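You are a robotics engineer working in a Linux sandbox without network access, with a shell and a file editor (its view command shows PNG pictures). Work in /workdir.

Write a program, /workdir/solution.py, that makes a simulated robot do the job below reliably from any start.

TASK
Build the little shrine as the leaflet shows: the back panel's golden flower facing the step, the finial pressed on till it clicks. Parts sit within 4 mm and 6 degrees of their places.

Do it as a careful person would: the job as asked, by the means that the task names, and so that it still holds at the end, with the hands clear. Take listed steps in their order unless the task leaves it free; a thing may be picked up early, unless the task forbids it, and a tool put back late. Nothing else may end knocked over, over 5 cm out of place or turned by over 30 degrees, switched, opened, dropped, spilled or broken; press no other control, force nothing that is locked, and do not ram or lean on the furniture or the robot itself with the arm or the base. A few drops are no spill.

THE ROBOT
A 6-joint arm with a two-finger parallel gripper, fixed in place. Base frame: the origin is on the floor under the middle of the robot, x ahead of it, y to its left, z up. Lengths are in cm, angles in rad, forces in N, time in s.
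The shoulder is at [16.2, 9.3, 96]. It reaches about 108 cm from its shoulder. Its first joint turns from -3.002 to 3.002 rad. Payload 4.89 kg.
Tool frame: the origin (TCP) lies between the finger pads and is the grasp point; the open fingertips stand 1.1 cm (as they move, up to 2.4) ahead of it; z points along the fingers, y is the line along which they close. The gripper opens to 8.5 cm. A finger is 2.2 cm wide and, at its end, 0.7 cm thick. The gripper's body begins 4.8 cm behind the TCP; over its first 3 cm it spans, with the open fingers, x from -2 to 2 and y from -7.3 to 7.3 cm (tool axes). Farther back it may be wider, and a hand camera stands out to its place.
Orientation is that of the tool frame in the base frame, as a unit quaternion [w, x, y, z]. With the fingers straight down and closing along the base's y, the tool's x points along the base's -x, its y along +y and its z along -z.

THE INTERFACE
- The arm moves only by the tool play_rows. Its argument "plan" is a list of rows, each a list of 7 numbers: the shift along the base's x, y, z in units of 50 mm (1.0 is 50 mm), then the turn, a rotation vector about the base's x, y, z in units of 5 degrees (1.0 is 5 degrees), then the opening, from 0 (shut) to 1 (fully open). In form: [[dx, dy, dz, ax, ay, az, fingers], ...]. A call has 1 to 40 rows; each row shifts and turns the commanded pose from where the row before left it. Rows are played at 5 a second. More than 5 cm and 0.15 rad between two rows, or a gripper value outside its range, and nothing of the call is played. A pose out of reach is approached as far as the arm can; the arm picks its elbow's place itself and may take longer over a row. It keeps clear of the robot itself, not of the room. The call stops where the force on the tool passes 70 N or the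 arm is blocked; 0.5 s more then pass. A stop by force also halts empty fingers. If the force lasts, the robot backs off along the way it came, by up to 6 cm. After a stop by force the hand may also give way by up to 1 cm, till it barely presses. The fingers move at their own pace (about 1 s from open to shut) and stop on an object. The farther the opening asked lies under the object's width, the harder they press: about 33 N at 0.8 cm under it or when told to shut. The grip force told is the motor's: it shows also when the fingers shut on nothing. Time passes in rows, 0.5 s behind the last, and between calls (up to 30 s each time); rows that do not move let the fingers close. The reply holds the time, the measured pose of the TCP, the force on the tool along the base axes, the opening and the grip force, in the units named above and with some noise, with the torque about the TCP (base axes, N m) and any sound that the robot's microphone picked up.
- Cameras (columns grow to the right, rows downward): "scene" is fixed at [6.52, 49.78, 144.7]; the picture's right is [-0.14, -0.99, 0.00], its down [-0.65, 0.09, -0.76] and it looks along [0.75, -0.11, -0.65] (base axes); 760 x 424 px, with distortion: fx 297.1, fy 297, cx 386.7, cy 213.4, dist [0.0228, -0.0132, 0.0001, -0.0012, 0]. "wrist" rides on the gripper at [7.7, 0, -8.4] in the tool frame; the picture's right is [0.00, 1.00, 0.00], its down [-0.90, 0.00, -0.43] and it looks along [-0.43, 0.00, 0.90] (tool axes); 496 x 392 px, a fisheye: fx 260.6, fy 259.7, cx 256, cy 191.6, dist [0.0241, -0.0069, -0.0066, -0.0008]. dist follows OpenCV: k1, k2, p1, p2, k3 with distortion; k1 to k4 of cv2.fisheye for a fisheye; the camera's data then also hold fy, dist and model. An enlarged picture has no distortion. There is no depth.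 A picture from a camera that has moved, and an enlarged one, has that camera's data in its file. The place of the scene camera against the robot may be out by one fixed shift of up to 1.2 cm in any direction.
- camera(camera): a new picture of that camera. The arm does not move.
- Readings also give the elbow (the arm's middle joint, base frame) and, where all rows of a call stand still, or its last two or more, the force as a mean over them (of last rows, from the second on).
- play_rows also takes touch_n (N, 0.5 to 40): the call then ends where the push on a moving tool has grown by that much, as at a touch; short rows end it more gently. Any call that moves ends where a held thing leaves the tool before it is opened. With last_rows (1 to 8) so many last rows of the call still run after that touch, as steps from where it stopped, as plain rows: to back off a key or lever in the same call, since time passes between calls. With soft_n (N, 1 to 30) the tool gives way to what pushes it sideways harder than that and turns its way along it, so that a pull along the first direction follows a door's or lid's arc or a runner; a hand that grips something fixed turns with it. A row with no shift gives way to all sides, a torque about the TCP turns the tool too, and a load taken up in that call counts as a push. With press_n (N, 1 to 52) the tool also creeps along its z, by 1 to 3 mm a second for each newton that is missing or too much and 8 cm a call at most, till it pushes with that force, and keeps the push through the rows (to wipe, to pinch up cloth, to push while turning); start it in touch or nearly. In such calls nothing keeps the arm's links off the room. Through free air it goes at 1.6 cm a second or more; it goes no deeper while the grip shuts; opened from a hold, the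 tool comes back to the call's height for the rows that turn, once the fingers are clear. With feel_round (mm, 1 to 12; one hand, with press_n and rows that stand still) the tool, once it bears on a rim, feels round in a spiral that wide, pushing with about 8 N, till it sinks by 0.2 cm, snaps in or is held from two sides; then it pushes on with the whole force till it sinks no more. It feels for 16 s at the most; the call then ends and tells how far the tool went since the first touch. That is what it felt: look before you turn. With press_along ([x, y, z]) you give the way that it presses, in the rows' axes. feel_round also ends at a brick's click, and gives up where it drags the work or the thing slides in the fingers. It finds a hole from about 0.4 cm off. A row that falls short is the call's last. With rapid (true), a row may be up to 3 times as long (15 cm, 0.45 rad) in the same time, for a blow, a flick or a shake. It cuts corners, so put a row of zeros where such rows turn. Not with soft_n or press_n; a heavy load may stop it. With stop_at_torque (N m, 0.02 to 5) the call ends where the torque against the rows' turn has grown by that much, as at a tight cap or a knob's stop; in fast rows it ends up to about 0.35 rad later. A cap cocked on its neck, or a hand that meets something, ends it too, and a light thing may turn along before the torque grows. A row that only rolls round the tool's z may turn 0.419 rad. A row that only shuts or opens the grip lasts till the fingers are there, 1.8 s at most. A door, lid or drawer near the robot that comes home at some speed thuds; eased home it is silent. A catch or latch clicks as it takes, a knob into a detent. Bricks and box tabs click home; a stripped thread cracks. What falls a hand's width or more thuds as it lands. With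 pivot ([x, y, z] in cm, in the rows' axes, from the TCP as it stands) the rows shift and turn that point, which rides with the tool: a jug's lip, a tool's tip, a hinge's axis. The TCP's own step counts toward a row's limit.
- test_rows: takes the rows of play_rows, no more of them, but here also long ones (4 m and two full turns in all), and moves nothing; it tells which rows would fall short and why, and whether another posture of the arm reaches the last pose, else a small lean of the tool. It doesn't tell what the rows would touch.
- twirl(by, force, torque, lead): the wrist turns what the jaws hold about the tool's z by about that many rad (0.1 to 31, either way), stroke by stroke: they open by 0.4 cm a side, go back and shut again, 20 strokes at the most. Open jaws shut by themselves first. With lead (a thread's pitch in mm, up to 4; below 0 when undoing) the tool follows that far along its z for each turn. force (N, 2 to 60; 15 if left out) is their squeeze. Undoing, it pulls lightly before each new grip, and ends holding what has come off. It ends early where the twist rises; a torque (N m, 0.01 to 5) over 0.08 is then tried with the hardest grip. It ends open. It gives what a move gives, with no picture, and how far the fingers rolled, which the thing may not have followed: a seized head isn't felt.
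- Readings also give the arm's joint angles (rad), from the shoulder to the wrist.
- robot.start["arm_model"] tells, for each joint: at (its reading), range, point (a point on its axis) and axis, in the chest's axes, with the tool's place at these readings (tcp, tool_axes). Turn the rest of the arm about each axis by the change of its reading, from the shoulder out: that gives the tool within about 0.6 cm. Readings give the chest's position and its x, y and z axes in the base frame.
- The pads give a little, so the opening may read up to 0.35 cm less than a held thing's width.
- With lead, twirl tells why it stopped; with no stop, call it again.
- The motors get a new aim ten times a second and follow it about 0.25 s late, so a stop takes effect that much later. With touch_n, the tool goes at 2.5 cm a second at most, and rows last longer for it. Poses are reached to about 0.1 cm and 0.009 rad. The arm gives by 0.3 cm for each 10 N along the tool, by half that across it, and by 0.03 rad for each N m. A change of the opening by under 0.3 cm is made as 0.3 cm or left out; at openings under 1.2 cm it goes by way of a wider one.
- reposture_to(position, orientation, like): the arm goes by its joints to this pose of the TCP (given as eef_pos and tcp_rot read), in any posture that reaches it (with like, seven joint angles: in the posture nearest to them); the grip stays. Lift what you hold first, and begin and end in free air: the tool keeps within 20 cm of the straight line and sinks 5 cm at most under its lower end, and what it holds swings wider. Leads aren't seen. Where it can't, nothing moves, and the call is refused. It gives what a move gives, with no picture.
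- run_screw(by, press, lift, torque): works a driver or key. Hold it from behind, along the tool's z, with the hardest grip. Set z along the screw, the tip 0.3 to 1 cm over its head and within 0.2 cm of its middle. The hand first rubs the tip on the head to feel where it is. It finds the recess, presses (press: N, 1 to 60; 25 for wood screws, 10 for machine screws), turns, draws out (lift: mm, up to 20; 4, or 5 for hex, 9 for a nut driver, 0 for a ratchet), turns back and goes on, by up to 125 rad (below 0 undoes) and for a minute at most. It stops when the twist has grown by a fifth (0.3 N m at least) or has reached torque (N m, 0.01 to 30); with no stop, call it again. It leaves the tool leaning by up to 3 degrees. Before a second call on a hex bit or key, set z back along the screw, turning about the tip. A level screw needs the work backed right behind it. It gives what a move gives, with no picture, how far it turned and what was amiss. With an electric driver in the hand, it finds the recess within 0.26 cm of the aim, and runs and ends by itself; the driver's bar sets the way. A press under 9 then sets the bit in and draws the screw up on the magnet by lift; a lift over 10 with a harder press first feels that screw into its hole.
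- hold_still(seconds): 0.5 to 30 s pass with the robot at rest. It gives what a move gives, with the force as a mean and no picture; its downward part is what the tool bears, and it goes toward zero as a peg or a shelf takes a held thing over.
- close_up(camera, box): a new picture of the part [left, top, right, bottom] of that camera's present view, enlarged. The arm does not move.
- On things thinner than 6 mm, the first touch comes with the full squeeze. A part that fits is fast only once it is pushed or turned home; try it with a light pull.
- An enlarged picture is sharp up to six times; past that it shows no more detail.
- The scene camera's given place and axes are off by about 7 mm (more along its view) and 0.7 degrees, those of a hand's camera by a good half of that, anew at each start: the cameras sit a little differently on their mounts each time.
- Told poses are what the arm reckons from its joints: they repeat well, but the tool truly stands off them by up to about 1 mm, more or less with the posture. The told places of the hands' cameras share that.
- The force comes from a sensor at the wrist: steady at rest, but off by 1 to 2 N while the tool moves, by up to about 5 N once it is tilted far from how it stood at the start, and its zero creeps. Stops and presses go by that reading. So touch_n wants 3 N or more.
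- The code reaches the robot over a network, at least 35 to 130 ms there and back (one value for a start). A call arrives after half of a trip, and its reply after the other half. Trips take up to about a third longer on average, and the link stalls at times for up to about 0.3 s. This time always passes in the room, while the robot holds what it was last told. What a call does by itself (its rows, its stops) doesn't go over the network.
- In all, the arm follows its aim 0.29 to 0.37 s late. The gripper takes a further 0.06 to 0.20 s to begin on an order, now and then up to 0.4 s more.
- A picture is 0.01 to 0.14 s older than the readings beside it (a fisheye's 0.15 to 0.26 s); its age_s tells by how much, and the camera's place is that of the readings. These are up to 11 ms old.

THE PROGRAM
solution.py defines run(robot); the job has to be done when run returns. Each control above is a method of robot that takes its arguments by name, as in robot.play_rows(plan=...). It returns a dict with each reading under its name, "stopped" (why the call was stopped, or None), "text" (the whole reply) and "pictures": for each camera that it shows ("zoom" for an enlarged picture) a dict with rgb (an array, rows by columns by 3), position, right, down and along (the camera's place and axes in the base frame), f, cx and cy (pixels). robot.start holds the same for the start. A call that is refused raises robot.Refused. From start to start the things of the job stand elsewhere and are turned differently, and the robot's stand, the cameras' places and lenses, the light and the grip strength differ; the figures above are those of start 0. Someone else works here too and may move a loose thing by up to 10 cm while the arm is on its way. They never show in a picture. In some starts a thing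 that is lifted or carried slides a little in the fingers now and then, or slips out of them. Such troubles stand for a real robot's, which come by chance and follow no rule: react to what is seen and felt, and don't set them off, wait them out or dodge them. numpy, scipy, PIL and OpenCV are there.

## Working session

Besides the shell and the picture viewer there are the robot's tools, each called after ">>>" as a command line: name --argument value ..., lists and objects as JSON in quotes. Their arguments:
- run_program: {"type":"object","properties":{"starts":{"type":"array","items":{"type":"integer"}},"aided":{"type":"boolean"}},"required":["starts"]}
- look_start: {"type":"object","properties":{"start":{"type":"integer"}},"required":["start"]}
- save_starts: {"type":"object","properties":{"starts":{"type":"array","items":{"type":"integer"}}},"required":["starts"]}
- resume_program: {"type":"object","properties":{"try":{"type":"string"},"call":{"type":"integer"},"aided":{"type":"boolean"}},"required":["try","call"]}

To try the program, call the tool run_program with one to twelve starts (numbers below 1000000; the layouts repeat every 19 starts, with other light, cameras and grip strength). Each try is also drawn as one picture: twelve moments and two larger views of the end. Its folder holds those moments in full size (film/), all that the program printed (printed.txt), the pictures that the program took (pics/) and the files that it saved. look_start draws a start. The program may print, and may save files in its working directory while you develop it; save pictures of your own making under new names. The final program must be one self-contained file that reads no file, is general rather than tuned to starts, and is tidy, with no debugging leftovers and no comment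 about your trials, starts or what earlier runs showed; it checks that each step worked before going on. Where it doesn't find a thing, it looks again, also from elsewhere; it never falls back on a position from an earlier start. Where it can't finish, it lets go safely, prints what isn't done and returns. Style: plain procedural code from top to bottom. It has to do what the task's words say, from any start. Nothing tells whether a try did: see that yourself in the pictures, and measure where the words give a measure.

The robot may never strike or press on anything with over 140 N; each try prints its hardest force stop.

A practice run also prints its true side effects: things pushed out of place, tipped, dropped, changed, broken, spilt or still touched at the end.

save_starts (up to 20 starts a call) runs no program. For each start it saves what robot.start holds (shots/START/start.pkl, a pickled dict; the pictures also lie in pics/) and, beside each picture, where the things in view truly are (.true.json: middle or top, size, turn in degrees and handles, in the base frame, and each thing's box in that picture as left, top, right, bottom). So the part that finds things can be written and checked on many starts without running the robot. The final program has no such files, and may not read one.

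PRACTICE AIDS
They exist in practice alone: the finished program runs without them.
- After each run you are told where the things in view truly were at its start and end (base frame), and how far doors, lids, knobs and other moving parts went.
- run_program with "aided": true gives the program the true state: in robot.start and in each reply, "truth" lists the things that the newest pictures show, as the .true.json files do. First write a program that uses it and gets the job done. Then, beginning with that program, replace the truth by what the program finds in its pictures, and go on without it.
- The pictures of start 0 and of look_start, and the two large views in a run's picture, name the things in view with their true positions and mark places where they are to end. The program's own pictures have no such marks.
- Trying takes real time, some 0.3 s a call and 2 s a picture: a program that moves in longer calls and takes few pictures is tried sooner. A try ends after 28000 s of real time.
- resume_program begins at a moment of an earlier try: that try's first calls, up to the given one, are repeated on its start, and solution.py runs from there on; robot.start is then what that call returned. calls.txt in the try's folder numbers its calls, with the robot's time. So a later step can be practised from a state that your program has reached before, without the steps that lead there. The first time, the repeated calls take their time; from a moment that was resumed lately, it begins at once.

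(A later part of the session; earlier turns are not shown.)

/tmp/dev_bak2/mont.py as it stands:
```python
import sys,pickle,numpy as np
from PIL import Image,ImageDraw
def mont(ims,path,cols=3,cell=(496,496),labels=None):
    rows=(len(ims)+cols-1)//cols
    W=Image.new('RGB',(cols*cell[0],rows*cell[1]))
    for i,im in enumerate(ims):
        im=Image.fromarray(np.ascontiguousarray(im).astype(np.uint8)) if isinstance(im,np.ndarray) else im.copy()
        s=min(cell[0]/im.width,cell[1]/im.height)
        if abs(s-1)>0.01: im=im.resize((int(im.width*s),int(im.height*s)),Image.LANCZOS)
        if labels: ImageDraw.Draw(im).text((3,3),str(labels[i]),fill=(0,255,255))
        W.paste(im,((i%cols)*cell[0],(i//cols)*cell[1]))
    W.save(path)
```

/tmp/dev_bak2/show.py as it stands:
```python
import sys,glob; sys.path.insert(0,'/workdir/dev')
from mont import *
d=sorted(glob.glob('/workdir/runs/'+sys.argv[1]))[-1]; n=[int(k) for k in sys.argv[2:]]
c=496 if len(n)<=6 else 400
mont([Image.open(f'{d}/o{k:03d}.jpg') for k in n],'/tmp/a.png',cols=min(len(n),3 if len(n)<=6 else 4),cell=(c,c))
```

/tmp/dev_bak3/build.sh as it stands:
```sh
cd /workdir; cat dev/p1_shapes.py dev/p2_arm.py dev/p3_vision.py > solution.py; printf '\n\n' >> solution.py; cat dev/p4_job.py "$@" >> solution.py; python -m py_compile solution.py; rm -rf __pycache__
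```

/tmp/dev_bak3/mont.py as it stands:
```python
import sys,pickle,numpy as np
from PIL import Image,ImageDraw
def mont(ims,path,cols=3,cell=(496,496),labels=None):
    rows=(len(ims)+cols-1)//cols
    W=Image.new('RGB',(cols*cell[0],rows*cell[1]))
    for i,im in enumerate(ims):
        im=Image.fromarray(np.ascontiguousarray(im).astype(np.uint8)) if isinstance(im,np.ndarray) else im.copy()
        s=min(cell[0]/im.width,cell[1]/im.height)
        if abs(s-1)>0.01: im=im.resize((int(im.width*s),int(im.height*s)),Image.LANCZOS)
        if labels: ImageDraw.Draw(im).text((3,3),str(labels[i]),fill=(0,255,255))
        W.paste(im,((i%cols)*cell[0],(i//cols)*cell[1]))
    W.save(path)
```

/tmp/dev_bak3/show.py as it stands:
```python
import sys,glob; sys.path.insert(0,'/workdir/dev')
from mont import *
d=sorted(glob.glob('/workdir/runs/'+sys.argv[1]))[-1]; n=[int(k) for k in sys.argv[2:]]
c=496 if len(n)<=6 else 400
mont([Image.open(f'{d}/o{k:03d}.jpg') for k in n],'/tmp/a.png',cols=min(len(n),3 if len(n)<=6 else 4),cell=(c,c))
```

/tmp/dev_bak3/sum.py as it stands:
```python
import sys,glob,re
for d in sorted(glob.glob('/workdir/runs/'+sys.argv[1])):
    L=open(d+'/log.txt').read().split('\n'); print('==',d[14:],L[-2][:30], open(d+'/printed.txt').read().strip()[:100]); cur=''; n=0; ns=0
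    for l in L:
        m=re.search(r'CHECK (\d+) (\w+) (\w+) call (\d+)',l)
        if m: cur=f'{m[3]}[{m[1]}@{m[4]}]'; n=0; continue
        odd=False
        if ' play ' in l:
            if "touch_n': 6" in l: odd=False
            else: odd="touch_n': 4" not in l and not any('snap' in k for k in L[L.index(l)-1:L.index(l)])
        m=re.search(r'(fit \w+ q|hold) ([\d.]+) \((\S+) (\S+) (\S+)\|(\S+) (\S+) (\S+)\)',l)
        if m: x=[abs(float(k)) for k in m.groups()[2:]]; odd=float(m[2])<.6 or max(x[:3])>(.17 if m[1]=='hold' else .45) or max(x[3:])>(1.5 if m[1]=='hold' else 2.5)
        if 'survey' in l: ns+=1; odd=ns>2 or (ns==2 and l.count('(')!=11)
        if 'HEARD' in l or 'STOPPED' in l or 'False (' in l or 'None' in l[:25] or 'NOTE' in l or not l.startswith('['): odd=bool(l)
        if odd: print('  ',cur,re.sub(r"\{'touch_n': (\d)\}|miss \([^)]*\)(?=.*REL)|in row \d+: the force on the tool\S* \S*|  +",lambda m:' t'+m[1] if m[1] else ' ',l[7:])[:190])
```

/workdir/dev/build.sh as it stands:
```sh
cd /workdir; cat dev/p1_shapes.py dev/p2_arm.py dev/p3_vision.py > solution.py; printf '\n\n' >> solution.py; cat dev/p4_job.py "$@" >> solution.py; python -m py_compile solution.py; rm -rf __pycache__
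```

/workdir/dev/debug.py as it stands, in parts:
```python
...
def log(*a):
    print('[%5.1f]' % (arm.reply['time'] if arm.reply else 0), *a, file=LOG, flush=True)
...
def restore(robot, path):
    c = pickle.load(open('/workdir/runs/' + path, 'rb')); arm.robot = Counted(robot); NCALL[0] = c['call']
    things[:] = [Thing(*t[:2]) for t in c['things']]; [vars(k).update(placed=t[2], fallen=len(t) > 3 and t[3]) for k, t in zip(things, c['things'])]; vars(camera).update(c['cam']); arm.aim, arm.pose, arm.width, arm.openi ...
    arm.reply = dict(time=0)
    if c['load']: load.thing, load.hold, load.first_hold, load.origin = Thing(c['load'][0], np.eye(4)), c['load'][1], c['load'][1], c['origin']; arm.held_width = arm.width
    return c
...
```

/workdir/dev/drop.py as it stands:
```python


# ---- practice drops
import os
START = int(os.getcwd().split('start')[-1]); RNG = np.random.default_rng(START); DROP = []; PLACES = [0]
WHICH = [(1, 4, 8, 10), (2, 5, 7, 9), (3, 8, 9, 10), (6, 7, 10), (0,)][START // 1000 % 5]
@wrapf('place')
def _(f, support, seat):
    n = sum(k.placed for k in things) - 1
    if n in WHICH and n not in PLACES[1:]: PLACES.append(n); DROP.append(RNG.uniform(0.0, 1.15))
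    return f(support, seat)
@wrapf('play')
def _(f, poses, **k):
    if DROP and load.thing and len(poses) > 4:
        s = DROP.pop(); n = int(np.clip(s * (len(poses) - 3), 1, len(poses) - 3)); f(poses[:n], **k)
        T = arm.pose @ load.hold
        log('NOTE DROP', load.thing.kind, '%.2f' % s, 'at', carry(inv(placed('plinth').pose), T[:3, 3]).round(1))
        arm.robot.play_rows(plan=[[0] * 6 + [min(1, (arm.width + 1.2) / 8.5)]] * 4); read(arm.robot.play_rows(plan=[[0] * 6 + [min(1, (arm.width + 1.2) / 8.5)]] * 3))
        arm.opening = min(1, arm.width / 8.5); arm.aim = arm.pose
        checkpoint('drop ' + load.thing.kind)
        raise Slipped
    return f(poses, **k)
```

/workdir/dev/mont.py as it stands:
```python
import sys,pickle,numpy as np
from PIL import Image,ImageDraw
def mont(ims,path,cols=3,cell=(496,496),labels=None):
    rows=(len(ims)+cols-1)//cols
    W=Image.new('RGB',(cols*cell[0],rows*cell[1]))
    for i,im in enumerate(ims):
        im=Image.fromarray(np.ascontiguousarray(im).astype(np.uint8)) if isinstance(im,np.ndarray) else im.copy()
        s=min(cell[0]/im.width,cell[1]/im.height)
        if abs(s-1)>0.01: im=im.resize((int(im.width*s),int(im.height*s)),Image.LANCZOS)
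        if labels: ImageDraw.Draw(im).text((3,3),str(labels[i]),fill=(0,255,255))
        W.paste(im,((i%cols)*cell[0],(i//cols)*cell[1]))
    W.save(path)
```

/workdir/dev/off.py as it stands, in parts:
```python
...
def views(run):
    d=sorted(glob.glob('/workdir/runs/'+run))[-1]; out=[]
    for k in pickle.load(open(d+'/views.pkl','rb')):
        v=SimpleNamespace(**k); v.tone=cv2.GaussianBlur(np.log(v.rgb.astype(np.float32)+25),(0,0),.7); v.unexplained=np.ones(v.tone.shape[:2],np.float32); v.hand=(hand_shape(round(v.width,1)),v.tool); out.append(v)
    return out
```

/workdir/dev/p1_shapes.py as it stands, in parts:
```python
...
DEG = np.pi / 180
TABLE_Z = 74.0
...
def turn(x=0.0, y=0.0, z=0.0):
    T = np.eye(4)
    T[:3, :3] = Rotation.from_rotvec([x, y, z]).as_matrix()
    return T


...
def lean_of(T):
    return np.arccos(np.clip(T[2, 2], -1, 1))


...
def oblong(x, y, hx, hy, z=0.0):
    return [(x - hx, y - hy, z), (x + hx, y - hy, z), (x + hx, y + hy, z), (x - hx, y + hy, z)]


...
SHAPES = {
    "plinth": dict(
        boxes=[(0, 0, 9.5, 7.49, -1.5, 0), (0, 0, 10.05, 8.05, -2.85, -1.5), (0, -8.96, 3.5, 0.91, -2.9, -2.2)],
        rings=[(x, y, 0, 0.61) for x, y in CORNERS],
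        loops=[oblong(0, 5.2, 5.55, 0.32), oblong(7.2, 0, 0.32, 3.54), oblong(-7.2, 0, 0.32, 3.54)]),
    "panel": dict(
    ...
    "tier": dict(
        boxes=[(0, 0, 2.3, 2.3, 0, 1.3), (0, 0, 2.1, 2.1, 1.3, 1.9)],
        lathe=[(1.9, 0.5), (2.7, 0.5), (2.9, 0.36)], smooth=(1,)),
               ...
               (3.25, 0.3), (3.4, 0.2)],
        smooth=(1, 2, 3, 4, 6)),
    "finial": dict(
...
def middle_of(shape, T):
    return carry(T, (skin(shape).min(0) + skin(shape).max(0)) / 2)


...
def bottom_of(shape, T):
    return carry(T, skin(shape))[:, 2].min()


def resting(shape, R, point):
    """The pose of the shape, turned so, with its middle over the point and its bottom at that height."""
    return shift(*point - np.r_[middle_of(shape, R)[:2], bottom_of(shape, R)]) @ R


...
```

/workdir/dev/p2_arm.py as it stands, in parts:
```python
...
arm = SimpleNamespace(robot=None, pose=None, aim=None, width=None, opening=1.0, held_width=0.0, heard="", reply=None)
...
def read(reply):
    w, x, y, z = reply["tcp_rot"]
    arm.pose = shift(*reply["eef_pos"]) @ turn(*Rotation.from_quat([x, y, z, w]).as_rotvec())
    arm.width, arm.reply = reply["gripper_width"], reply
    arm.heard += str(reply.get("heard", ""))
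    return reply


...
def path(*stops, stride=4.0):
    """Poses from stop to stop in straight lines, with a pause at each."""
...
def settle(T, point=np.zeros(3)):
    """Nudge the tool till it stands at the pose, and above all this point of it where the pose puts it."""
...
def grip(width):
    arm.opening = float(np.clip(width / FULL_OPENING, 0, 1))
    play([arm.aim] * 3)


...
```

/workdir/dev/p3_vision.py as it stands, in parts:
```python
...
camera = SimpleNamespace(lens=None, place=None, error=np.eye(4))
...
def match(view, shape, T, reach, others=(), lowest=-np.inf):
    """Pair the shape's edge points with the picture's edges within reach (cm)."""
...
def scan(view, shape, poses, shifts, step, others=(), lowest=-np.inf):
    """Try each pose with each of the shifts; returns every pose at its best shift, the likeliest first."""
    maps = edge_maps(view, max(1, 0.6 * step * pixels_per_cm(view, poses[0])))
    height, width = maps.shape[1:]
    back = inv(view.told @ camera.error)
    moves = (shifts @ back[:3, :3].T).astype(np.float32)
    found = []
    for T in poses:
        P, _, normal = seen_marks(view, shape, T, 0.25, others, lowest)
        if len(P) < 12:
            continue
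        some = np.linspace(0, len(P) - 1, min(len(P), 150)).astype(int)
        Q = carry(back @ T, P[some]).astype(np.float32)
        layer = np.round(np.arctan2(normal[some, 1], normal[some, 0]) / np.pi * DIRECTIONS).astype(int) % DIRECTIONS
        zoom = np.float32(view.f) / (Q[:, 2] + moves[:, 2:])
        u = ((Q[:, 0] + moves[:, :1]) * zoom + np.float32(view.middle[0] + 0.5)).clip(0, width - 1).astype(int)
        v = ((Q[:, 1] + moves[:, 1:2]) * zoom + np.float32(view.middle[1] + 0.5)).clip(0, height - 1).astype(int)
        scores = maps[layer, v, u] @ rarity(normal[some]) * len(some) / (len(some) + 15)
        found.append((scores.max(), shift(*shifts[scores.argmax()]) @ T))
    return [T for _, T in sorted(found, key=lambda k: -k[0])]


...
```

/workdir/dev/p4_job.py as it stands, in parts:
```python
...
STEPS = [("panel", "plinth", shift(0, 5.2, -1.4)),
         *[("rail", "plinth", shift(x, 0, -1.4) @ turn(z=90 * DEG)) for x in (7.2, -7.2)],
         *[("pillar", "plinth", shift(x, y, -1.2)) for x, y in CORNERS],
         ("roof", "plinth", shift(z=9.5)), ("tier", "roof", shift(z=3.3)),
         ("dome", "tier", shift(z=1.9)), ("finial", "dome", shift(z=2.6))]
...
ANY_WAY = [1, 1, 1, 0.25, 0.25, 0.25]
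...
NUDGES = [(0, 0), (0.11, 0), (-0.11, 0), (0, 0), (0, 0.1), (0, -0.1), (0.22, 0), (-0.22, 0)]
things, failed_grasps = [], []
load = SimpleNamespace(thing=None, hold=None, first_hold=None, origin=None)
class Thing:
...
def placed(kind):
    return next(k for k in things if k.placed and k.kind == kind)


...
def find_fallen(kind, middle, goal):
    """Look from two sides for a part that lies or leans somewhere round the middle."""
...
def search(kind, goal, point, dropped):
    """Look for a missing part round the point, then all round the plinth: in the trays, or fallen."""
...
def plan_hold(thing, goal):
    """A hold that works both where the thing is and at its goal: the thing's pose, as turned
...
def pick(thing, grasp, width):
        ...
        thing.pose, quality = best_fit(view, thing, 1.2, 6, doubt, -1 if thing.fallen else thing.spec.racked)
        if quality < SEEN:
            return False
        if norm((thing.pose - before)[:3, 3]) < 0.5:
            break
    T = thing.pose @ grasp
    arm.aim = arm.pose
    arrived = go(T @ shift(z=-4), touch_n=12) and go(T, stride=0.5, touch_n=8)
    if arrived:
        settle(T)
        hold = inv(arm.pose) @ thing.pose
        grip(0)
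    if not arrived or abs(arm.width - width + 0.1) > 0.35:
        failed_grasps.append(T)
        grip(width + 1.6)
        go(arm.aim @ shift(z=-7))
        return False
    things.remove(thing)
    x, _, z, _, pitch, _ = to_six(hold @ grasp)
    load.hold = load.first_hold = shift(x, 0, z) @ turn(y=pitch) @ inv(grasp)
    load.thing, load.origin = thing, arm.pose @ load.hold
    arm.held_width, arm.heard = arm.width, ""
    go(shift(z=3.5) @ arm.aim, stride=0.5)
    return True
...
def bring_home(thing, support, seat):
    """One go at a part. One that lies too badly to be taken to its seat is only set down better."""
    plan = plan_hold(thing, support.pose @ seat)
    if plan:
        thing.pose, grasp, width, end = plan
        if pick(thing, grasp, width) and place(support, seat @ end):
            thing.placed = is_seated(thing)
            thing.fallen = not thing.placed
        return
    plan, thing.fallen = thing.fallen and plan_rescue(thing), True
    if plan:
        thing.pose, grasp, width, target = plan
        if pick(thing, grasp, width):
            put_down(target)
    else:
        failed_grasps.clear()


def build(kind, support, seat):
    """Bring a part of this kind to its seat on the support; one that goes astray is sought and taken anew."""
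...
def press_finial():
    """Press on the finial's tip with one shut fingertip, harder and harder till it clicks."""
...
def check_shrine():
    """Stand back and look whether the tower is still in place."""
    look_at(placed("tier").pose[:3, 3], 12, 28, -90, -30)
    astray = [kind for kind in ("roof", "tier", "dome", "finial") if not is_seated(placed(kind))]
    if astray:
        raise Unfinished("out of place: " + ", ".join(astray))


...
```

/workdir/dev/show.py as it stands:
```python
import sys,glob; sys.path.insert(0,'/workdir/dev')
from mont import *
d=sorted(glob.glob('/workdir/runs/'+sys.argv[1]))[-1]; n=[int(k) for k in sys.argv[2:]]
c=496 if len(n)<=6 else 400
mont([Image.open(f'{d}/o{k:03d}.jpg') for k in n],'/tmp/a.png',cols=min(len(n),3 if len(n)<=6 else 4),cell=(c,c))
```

View /tmp/a.png

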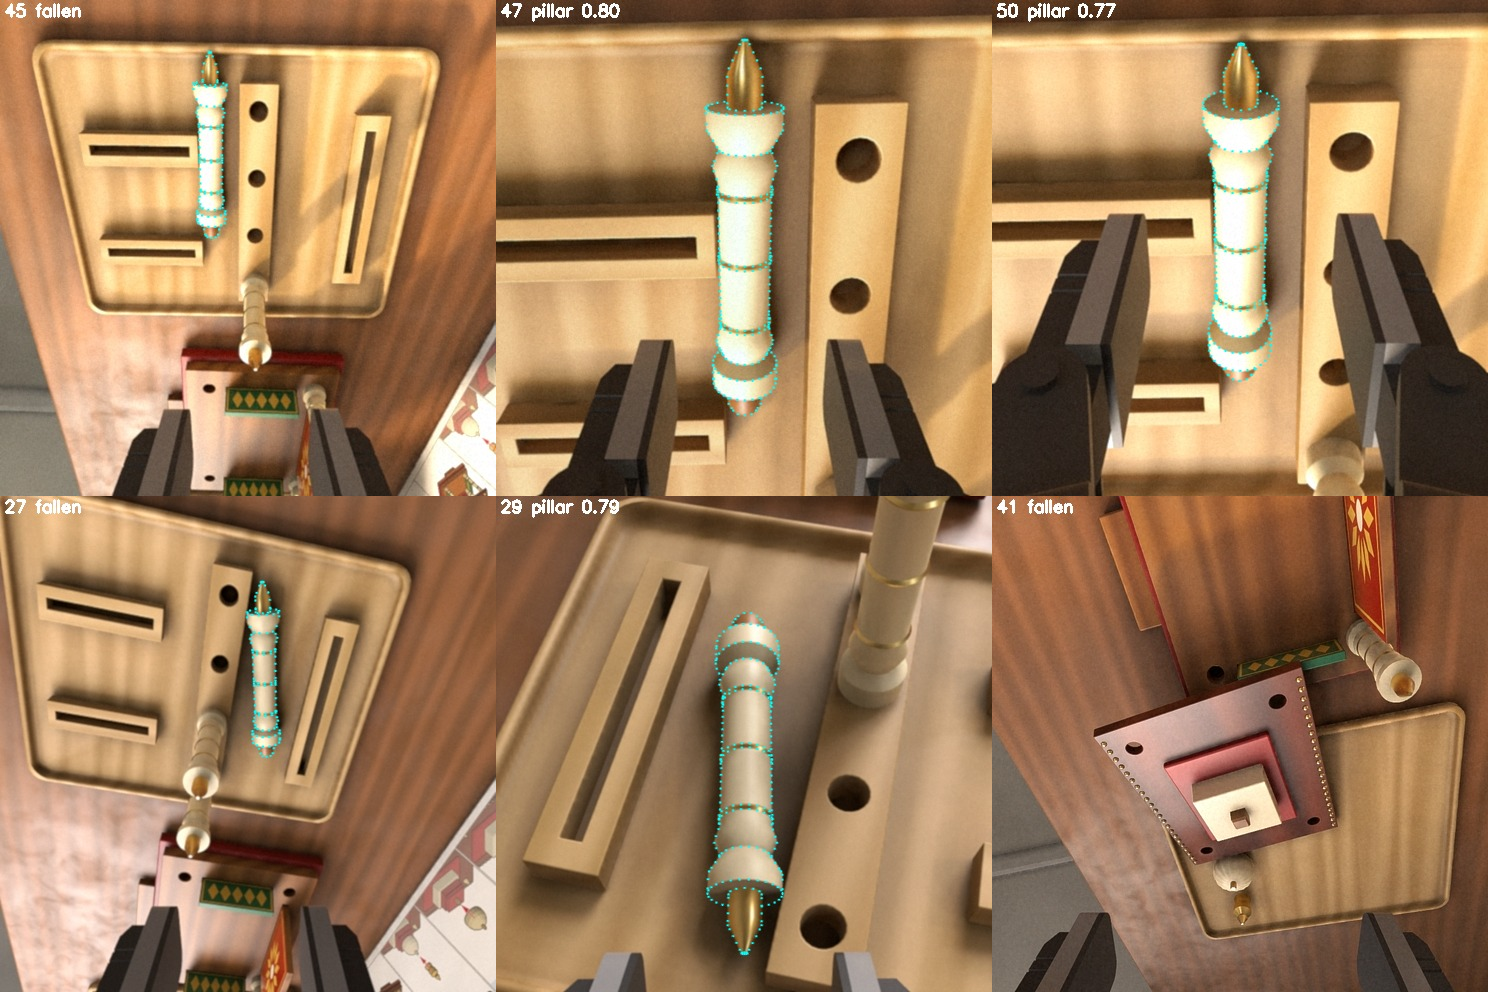

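```bash
cd /workdir && python - <<'E'
import sys,re; sys.path.insert(0,'dev'); from ed import sub
sub('p4_job.py','''    if arrived:
        settle(T)
        hold = inv(arm.pose) @ thing.pose
        grip(0)
''','''    if arrived:
        settle(T)
    elif thing.fallen:
        arrived = norm((arm.pose - T)[:3, 3]) < 1.3
    hold = inv(arm.pose) @ thing.pose
    if arrived:
        grip(0)
''')
sub('p4_job.py','''    plan = plan_hold(thing, support.pose @ seat)
    if plan:
''','''    among_racks = (thing.spec.racked > 0 and lean_of(thing.pose) > 20 * DEG
                   and bottom_of(thing.shape, thing.pose) > TABLE_Z + 0.3)
    plan = not among_racks and plan_hold(thing, support.pose @ seat)
    if plan:
''')
sub('p3_vision.py','zoom = np.float32(view.f) / (Q[:, 2] + moves[:, 2:])','zoom = np.float32(view.f) / np.maximum(Q[:, 2] + moves[:, 2:], np.float32(0.1))')
E
cat > dev/exp.py <<'E'


def run(robot):
    import os, glob
    d, n = CASES[int(os.getcwd().split('start')[-1])]
    c = restore(robot, '%s/check%d.pkl' % (d, n)); read(robot.start); arm.aim = arm.pose
    try:
        p = middle_of(load.thing.shape, arm.pose @ load.hold); load.thing, arm.held_width = None, 0.0
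        first = sum(k.placed for k in things) - 1
        kind, support, seat = STEPS[first]
        search(kind, placed(support).pose @ seat, p, True)
        for kind, support, seat in STEPS[first:first + 1]: build(kind, placed(support), seat)
    except Exception: log(traceback.format_exc()[-300:]); print('EXC')
    log('end', time.process_time()); pickle.dump(VIEWS, open('views.pkl', 'wb'))
CASES = {30: ('024_start30', 12), 1020: ('024_start1020', 14)}
E
sh dev/build.sh dev/debug.py dev/exp.py; grep -h "drop pillar" runs/024_start{30,1020}/log.txt
```

```text
[249.3] CHECK 12 drop pillar call 128
[471.4] CHECK 14 drop pillar call 207
```

>>> resume_program --try "024_start30" --call 128 --aided true

```text
start 30: the program ran to its end; ended at 410 s after 59 calls; force stops 0; side effects: none; picture: runs/025_start30/film.png
truly, at the start (base frame, cm): shrine plinth middle [88.9, 9.0, 75.5], turned -48.0 degrees; shrine pillar middle [64.6, 29.7, 80.9], turned -47.0 degrees; shrine pillar middle [67.7, 26.4, 80.9], turned -47.0 degrees; shrine pillar middle [70.7, 23.1, 80.9], turned -47.0 degrees; shrine pillar middle [73.8, 19.9, 80.9], turned -47.0 degrees; green side rail middle [60.3, 21.9, 76.9], turned 43.0 degrees; green side rail middle [65.7, 16.0, 76.9], turned 43.0 degrees; painted back panel middle [75.0, 30.3, 79.4], turned -47.0 degrees; shrine roof middle [108.8, -5.4, 76.6], turned -40.0 degrees; square tower tier middle [95.7, -11.5, 75.9], turned -40.0 degrees; ribbed tower dome middle [100.9, -15.7, 76.2], turned -40.0 degrees; small tower finial middle [105.5, -19.6, 76.3], turned -40.0 degrees; shrine pillar tray middle [68.1, 23.7, 74.9], turned -47.0 degrees
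truly, at the end (base frame, cm): shrine plinth middle [88.9, 9.0, 75.5], turned -48.0 degrees; shrine pillar middle [98.3, 7.8, 82.1], turned -47.0 degrees; shrine pillar middle [88.6, 18.4, 82.1], turned -165.0 degrees; shrine pillar middle [70.6, 23.1, 80.9], turned -47.0 degrees; shrine pillar middle [73.7, 19.8, 80.9], turned -47.0 degrees; green side rail middle [94.4, 4.3, 78.0], turned 42.0 degrees; green side rail middle [84.7, 14.9, 78.0], turned 43.0 degrees; painted back panel middle [93.4, 13.1, 80.5], turned -48.0 degrees; shrine roof middle [108.8, -5.4, 76.6], turned -40.0 degrees; square tower tier middle [95.7, -11.5, 75.9], turned -40.0 degrees; ribbed tower dome middle [100.9, -15.7, 76.2], turned -40.0 degrees; small tower finial middle [105.5, -19.6, 76.3], turned -40.0 degrees; shrine pillar tray middle [68.0, 23.7, 74.9], turned -47.0 degrees; little shrine leaflet middle [109.4, 29.5, 87.3], turned -54.0 degrees; shrine roof tray middle [105.7, -9.1, 74.6], turned -40.0 degrees
```

```bash
cd /workdir && python dev/sum.py '025*' 14
```

```text
== 025_start30 [410.0] end 47.307015561 
     #1 fallen pillar q 0.74 at [-26.8 -1.7 -1.4] lean 90 bottom 74.50 true-est [-0.07 -0. 0. ] tilt 90 15s
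   pillar[0@133]  rescue w 2.2 yaw -34 tilt 0d -> yaw 42 tilt 0u lean 90
   pillar[0@133]  play  t8 False miss (0.00 0.02 -1.15|0.0 -0.3 0.1) F [ 1.2 -1.3 0.2] [0.19 0.11 0. ]   
   pillar[0@133]  play {} False miss (-0.04 0.16 -0.84|-0.5 -0.1 -0.1) F [-0.4 0. 17.8] [0.26 0.02 0. ] 
   pillar[0@133]  play {} False miss (0.01 -0.14 0.84|0.3 0.5 0.0) F [-0.2 -1.2 -0.3] [ 0.18 -0.03 -0.01] 
   pillar[0@133]  #4 fallen pillar q 0.69 at [-27. -0.9 -1.4] lean 90 bottom 74.50 true-est [-0.07 0.03 0.01] tilt 90 14s
   pillar[0@133]  rescue w 1.6 yaw -34 tilt 10d -> yaw 42 tilt 10d lean 90
   pillar[0@133]  play {} False miss (-0.12 0.05 -0.54|-0.4 -0.2 0.1) F [-1.2 -1.5 11.4] [ 0.29 -0.06 0.06] 
   pillar[0@133]  play {} False miss (-0.14 0.08 -0.48|-0.9 -0.2 0.1) F [-1.7 0.6 19.2] [ 0.44 -0.18 0.03] 
   pillar[0@133]  play {} False miss (0.26 -0.11 1.00|1.3 0.5 -0.4) F [-0.1 -0.5 0. ] [ 0.06 -0.01 -0.02] 
   pillar[0@133]  put_down (81.66 2.41 75.07|32.8 -85.6 32.8)
   pillar[0@133]  #6 hold 0.7 (0.51 -0.04 -0.10|-0.1 -0.7 0.0) 1.57 true-est [-0.05 0.06 0.04] tilt 91/91
   pillar[0@133]  #9 fallen pillar q 0.74 at [ 0.1 -17. -1.9] lean 90 bottom 74.00 true-est [-0.06 0.05 0.01] tilt 90 15s
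   pillar[0@133]  plan pillar yaw -138 tilt 50u -> yaw -48 tilt 40d NOTE
```

```bash
cd /workdir
cp -r dev /tmp/dev_bak4
grep -h "CHECK.*build \(roof\|tier\)" runs/019_start{2,5}/log.txt
cat > dev/exp2.py <<'E'


import os
RUN = int(os.getcwd().split('/')[-1][:3]); RNG = np.random.default_rng(RUN); WHICH = (8, 9, 10)
def run(robot):
    c = restore(robot, {2: '019_start2/check16.pkl', 5: '019_start5/check16.pkl'}[START]); read(robot.start); arm.aim = arm.pose
    for kind, support, seat in STEPS[sum(k.placed for k in things) - 1:]:
        try: build(kind, placed(support), seat)
        except Exception: log(traceback.format_exc()[-200:]); print('EXC'); break
    else: press_finial(); check_shrine()
    log('end', time.process_time()); pickle.dump(VIEWS, open('views.pkl', 'wb'))
AROUND = AROUND[:4]
E
sh dev/build.sh dev/debug.py dev/drop.py dev/exp2.py
```

```text
[298.9] CHECK 14 build roof call 154
[336.1] CHECK 16 build tier call 170
[295.2] CHECK 14 build roof call 158
[335.2] CHECK 16 build tier call 177
```

>>> resume_program --try "019_start2" --call 170 --aided true

```text
start 2: the program ran to its end; ended at 572 s after 112 calls; force stops 0; side effects: none; picture: runs/026_start2/film.png
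truly, at the start (base frame, cm): shrine plinth middle [76.9, 10.9, 75.5], turned -44.0 degrees; shrine pillar middle [54.4, 33.8, 80.9], turned -48.0 degrees; shrine pillar middle [57.4, 30.5, 80.9], turned -48.0 degrees; shrine pillar middle [60.4, 27.2, 80.9], turned -48.0 degrees; shrine pillar middle [63.5, 23.8, 80.9], turned -48.0 degrees; green side rail middle [49.9, 26.0, 76.9], turned 42.0 degrees; green side rail middle [55.3, 20.1, 76.9], turned 42.0 degrees; painted back panel middle [64.8, 34.2, 79.4], turned -48.0 degrees; shrine roof middle [100.7, -4.0, 76.6], turned -43.0 degrees; square tower tier middle [87.3, -9.4, 75.9], turned -43.0 degrees; ribbed tower dome middle [92.2, -13.9, 76.2], turned -43.0 degrees; small tower finial middle [96.6, -18.0, 76.3], turned -43.0 degrees; shrine pillar tray middle [57.8, 27.8, 74.9], turned -48.0 degrees
truly, at the end (base frame, cm): shrine plinth middle [76.9, 10.9, 75.5], turned -44.0 degrees; shrine pillar middle [86.3, 10.3, 82.0], turned -47.0 degrees; shrine pillar middle [75.9, 20.3, 82.0], turned -48.0 degrees; shrine pillar middle [79.1, 2.8, 82.1], turned -48.0 degrees; shrine pillar middle [68.7, 12.8, 82.1], turned -48.0 degrees; green side rail middle [72.4, 16.5, 78.0], turned 46.0 degrees; shrine roof middle [77.5, 11.5, 88.6], turned -44.0 degrees; square tower tier middle [77.5, 11.6, 91.2], turned -44.0 degrees; ribbed tower dome middle [77.5, 11.6, 93.4], turned -42.0 degrees; small tower finial middle [77.5, 11.6, 96.1], turned -37.0 degrees; shrine roof tray middle [97.4, -7.5, 74.6], turned -43.0 degrees; little shrine leaflet middle [97.8, 32.2, 87.3], turned -43.0 degrees
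```

>>> resume_program --try "019_start2" --call 170 --aided true

```text
start 2: the program ran to its end; ended at 755 s after 76 calls; force stops 0; side effects: none; picture: runs/027_start2/film.png
truly, at the start (base frame, cm): shrine plinth middle [76.9, 10.9, 75.5], turned -44.0 degrees; shrine pillar middle [54.4, 33.8, 80.9], turned -48.0 degrees; shrine pillar middle [57.4, 30.5, 80.9], turned -48.0 degrees; shrine pillar middle [60.4, 27.2, 80.9], turned -48.0 degrees; shrine pillar middle [63.5, 23.8, 80.9], turned -48.0 degrees; green side rail middle [49.9, 26.0, 76.9], turned 42.0 degrees; green side rail middle [55.3, 20.1, 76.9], turned 42.0 degrees; painted back panel middle [64.8, 34.2, 79.4], turned -48.0 degrees; shrine roof middle [100.7, -4.0, 76.6], turned -43.0 degrees; square tower tier middle [87.3, -9.4, 75.9], turned -43.0 degrees; ribbed tower dome middle [92.2, -13.9, 76.2], turned -43.0 degrees; small tower finial middle [96.6, -18.0, 76.3], turned -43.0 degrees; shrine pillar tray middle [57.8, 27.8, 74.9], turned -48.0 degrees
truly, at the end (base frame, cm): shrine plinth middle [76.9, 10.9, 75.5], turned -44.0 degrees; shrine pillar middle [79.1, 2.8, 82.1], turned -48.0 degrees; shrine pillar middle [68.7, 12.8, 82.1], turned -48.0 degrees; green side rail middle [72.4, 16.5, 78.0], turned 46.0 degrees; shrine roof middle [77.5, 11.5, 88.7], turned -44.0 degrees; square tower tier middle [90.2, -10.6, 75.9], turned 113.0 degrees; ribbed tower dome middle [94.2, -16.6, 76.2], turned -15.0 degrees; small tower finial middle [96.9, -18.1, 76.3], turned -38.0 degrees; shrine pillar tray middle [57.8, 27.8, 74.9], turned -48.0 degrees
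EXC
```

```bash
cd /workdir && python dev/sum.py '02[67]*' 10
```

```text
== 026_start2 [571.3] end 28.455638896 
   tier[1@176]  DROP tier 0.57 at [18.8 -8. 11.5]
   tier[2@179]  #2 fallen tier q 0.68 at [19. -8. -0.6] lean 11 bottom 74.50 true-est [-0.08 -0.02 -0.07] tilt 10 9s
   tier[2@179]  plan tier yaw -133 tilt 46u -> yaw -134 tilt 45u NOTE
   tier[3@192]  lowered True (-0.00 -0.02 -0.26|-0.0 0.1 -0.0) NOTE
   dome[5@210]  DROP dome 0.27 at [28.3 -8.1 5. ]
   dome[6@213]  #11 fallen dome q 0.79 at [28.2 -8.2 -0.8] lean 0 bottom 74.50 true-est [-0.03 0.02 -0.01] tilt 0 7s
   dome[6@213]  plan dome yaw -134 tilt 45u -> yaw -134 tilt 45u NOTE
   finial[9@244]  DROP finial 0.08 at [31.7 -7.9 2.3]
   finial[10@247]  #19 fallen finial q 0.68 at [31.7 -7.9 -0.7] lean 1 bottom 74.50 true-est [-0.05 -0.01 -0.01] tilt 0 5s
   finial[10@247]  plan finial yaw -133 tilt 46u -> yaw -133 tilt 45u NOTE
   finial[10@247]  #20 fit finial q 0.84 (0.01 -0.10 -0.00|-0.5 -0.0 -2.9)
   finial[11@258]  HEARD snap 17 call 275
== 027_start2 [754.6] end 275.976824412 EXC
   tier[1@176]  DROP tier 0.80 at [10.7 -7.1 13.3]
   tier[2@179]  #2 fallen tier q 0.42 at [24.4 -7.3 -0. ] lean 58 bottom 74.00 true-est [ 0.09 0. -1.05] tilt 150 33s
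   tier[2@179]  plan tier yaw 116 tilt 15d -> yaw -134 tilt 45u NOTE
   tier[2@179]  #3 fit tier q 0.22 (-0.14 0.18 0.24|-0.1 -0.6 -0.2)
   tier[2@179]  #5 fallen tier None 27s
   tier[2@179]  #7 fallen tier q 0.44 at [-20.7 -12.1 -0.6] lean 131 bottom 74.50 true-est [ 36. -27.59 -0.49] tilt 150 27s
   tier[2@179]  plan tier None NOTE
   tier[2@179]  rescue w 4.6 yaw 132 tilt 30d -> yaw 136 tilt 61u lean 40
   tier[2@179]  #8 fit tier q 0.22 (-0.25 1.09 0.28|-3.1 -0.7 -3.1)
   tier[2@179]  #10 fallen tier q 0.45 at [-20.8 -12.9 2. ] lean 123 bottom 77.00 true-est [ 36.59 -27.13 -3.13] tilt 150 27s
   tier[2@179]  plan tier None NOTE
```

```bash
cd /workdir && python dev/show.py 027_start2 1 2 3 && python - <<'E'
import sys; sys.path.insert(0,'/workdir/dev')
from mont import *
import pickle
V=[v for v in pickle.load(open('/workdir/runs/027_start2/views.pkl','rb')) if v['shot'] in (1,2,3)]
print(V[0].get('truth'))
mont([Image.fromarray(v['rgb']) for v in V],'/tmp/a.png',cols=3,cell=(600,600))
E
```

```text
[{'name': 'square tower tier', 'centre': [90.2, -10.6, 75.9], 'size': [4.6, 4.6, 2.9], 'yaw': 113.0, 'tilt': 150, 'foot_top_z': [73.5, 78.3]}]
```

View /tmp/a.png

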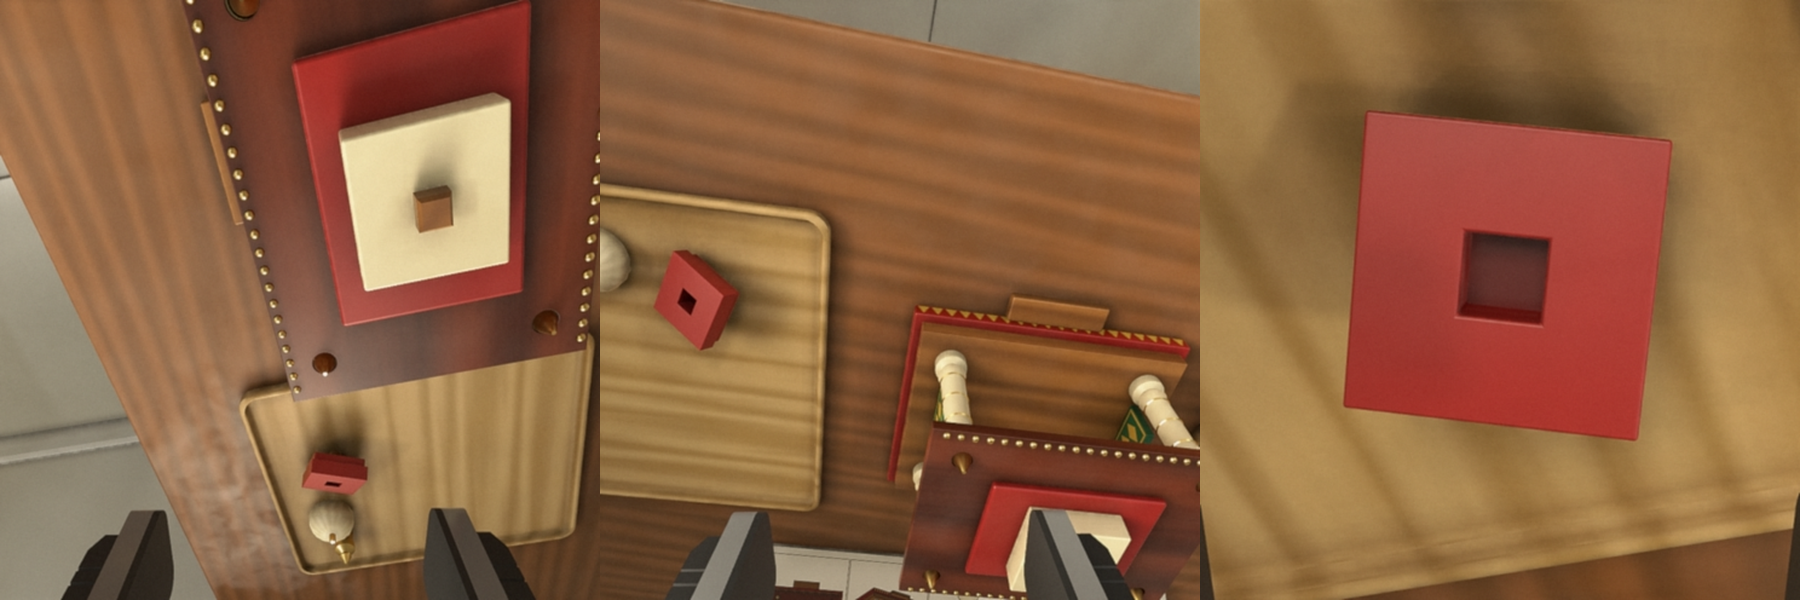

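```bash
cd /workdir && python - <<'E'
import sys,re; sys.path.insert(0,'dev'); from ed import sub
sub('p1_shapes.py','''boxes=[(0, 0, 2.3, 2.3, 0, 1.3), (0, 0, 2.1, 2.1, 1.3, 1.9)],''','''boxes=[(0, 0, 2.3, 2.3, 0, 1.3), (0, 0, 2.1, 2.1, 1.3, 1.9)], loops=[oblong(0, 0, 0.65, 0.65)],''')
sub('p1_shapes.py','''        smooth=(1, 2, 3, 4, 6)),''','''        smooth=(1, 2, 3, 4, 6), rings=[(0, 0, 0, 0.55)]),''')
E
cat > dev/fall.py <<'E'
exec(open('/workdir/dev/off.py').read()); exec(open('/workdir/dev/p4_job.py').read())
import os
def cases(pattern):
    for d in sorted(glob.glob('/workdir/runs/'+pattern)):
        V=[v for v in views(os.path.basename(d)) if v.what=='fallen']
        for a,b in zip(V[::2],V[1::2]): yield os.path.basename(d),a,b
def redo(a,b):
    global look_at,take_view
    camera.error=a.error; things[:]=[Thing(*t[:2]) for t in a.things]
    for k,t in zip(things,a.things): k.placed=t[2]
    if a.found is not None: things.pop()
    it=iter((a,b)); look_at=lambda *x:next(it); take_view=lambda *x:b; arm.width=a.width
    n=len(things); t0=time.time(); find_fallen(a.kind,a.at,a.goal)
    if len(things)==n: return 'None %.0fs'%(time.time()-t0)
    t=things[-1]; m=middle_of(t.shape,t.pose); tr=min(a.truth,key=lambda k:norm(m-k['centre']),default=None)
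    return 'q %.2f lean %.0f err %s tilt %s %.0fs'%(t.quality,lean_of(t.pose)/DEG,tr and (tr['centre']-m).round(2),tr and tr['tilt'],time.time()-t0)
E
cat > /tmp/e7.py <<'E'
exec(open('/workdir/dev/fall.py').read())
name,a,b=next(cases('027*'))
f0=fit
def fit(*x,**k):
    r=f0(*x,**k)
    if 'also' in k and r[1]>.3: print('  ',middle_of(x[1],r[0]).round(1),'%.0f->%.0f'%(lean_of(x[2])/DEG,lean_of(r[0])/DEG),round(r[1],2))
    return r
print(redo(a,b))
S=SHAPES['tier']
for yaw in range(0,360,10):
    T=resting(S,turn(z=yaw*DEG)@turn(y=150*DEG),np.array([90.2,-10.6,74.5])); r=f0(a,S,T,ANY_WAY,reach=.35,also=[b])
    if r[1]>.45: print(yaw,r[1],lean_of(r[0])/DEG,[match(v,S,r[0],0).quality for v in (a,b)],middle_of(S,r[0]),bottom_of(S,r[0]))
E
python /tmp/e7.py
```

```text
   [ 90.2 -10.6  76. ] 150->150 0.67
   [ 90.2 -10.6  76. ] 150->150 0.67
   [ 90. -11.  76.] 89->86 0.34
   [ 90.4 -10.9  75.7] 23->22 0.36
   [ 90.4 -10.6  76.1] 16->18 0.4
   [ 90. -11.  76.] 89->86 0.35
   [ 90.3 -10.2  75.6] 94->91 0.31
   [ 90.4 -10.6  76.1] 15->18 0.4
   [ 90.4 -10.6  76.1] 16->18 0.39
   [ 90.3 -10.7  76.3] 14->14 0.37
   [ 90.2 -10.6  76. ] 151->150 0.67
   [ 90.2 -10.6  76. ] 151->150 0.67
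   [ 90.6 -10.8  76.2] 8->9 0.39
   [ 90.7 -10.8  76.2] 15->12 0.4
   [ 90.5 -10.9  76.5] 18->13 0.4
   [ 90.6 -10.8  76. ] 159->158 0.38
   [ 90.4 -10.9  76.3] 6->4 0.39
   [ 90.7 -10.6  75.7] 150->151 0.4
   [ 90.3 -11.1  77.2] 18->23 0.35
   [ 90.4 -10.9  76.3] 6->4 0.39
   [ 90.1 -10.6  76.9] 57->58 0.4
   [ 90.1 -10.6  76.9] 57->58 0.41
   [ 90.1 -10.6  76.9] 57->58 0.4
   [ 90.1 -10.6  76.9] 57->58 0.4
   [ 90.1 -10.6  76.9] 57->58 0.41
   [ 89.9 -10.6  77.7] 43->42 0.36
   [ 90.5 -11.5  76.7] 25->25 0.38
   [ 90.9 -10.9  75.5] 25->21 0.4
   [ 90.7 -11.2  76.7] 21->19 0.37
   [ 90.7 -11.2  76.7] 21->19 0.37
   [ 90.7 -11.2  76.7] 21->20 0.36
   [ 90.6 -11.1  76.9] 18->21 0.35
   [ 90.7 -10.8  76.2] 18->13 0.39
   [ 90.7 -10.8  76.2] 18->13 0.39
   [ 90.5 -11.2  76.8] 32->34 0.36
   [ 90.4 -11.3  76.9] 32->34 0.39
   [ 90.7 -10.8  76.2] 18->13 0.39
   [ 90.6 -11.2  76.2] 28->26 0.34
None 33s
100 0.679362948768925 149.5209131151846 [np.float64(0.6599361538122361), np.float64(0.6987897437256139)] [ 90.172 -10.566  75.992] 74.52893312440928
110 0.6836408573368797 149.57756833589616 [np.float64(0.6676751215933446), np.float64(0.6996065930804148)] [ 90.171 -10.568  75.992] 74.52716721129468
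120 0.6807751122453907 149.5627343898804 [np.float64(0.6633487766605386), np.float64(0.6982014478302428)] [ 90.172 -10.567  75.992] 74.52859835564031
130 0.6236475415701641 149.31456394021976 [np.float64(0.6341132690471444), np.float64(0.6131818140931837)] [ 90.167 -10.576  75.977] 74.47326771075501
```

```bash
cd /workdir && wc -l dev/p*.py && cat dev/build.sh
```

```text
  246 dev/p1_shapes.py
  126 dev/p2_arm.py
  188 dev/p3_vision.py
  606 dev/p4_job.py
   28 dev/plans.py
 1194 total
cd /workdir; cat dev/p1_shapes.py dev/p2_arm.py dev/p3_vision.py > solution.py; printf '\n\n' >> solution.py; cat dev/p4_job.py "$@" >> solution.py; python -m py_compile solution.py; rm -rf __pycache__
```

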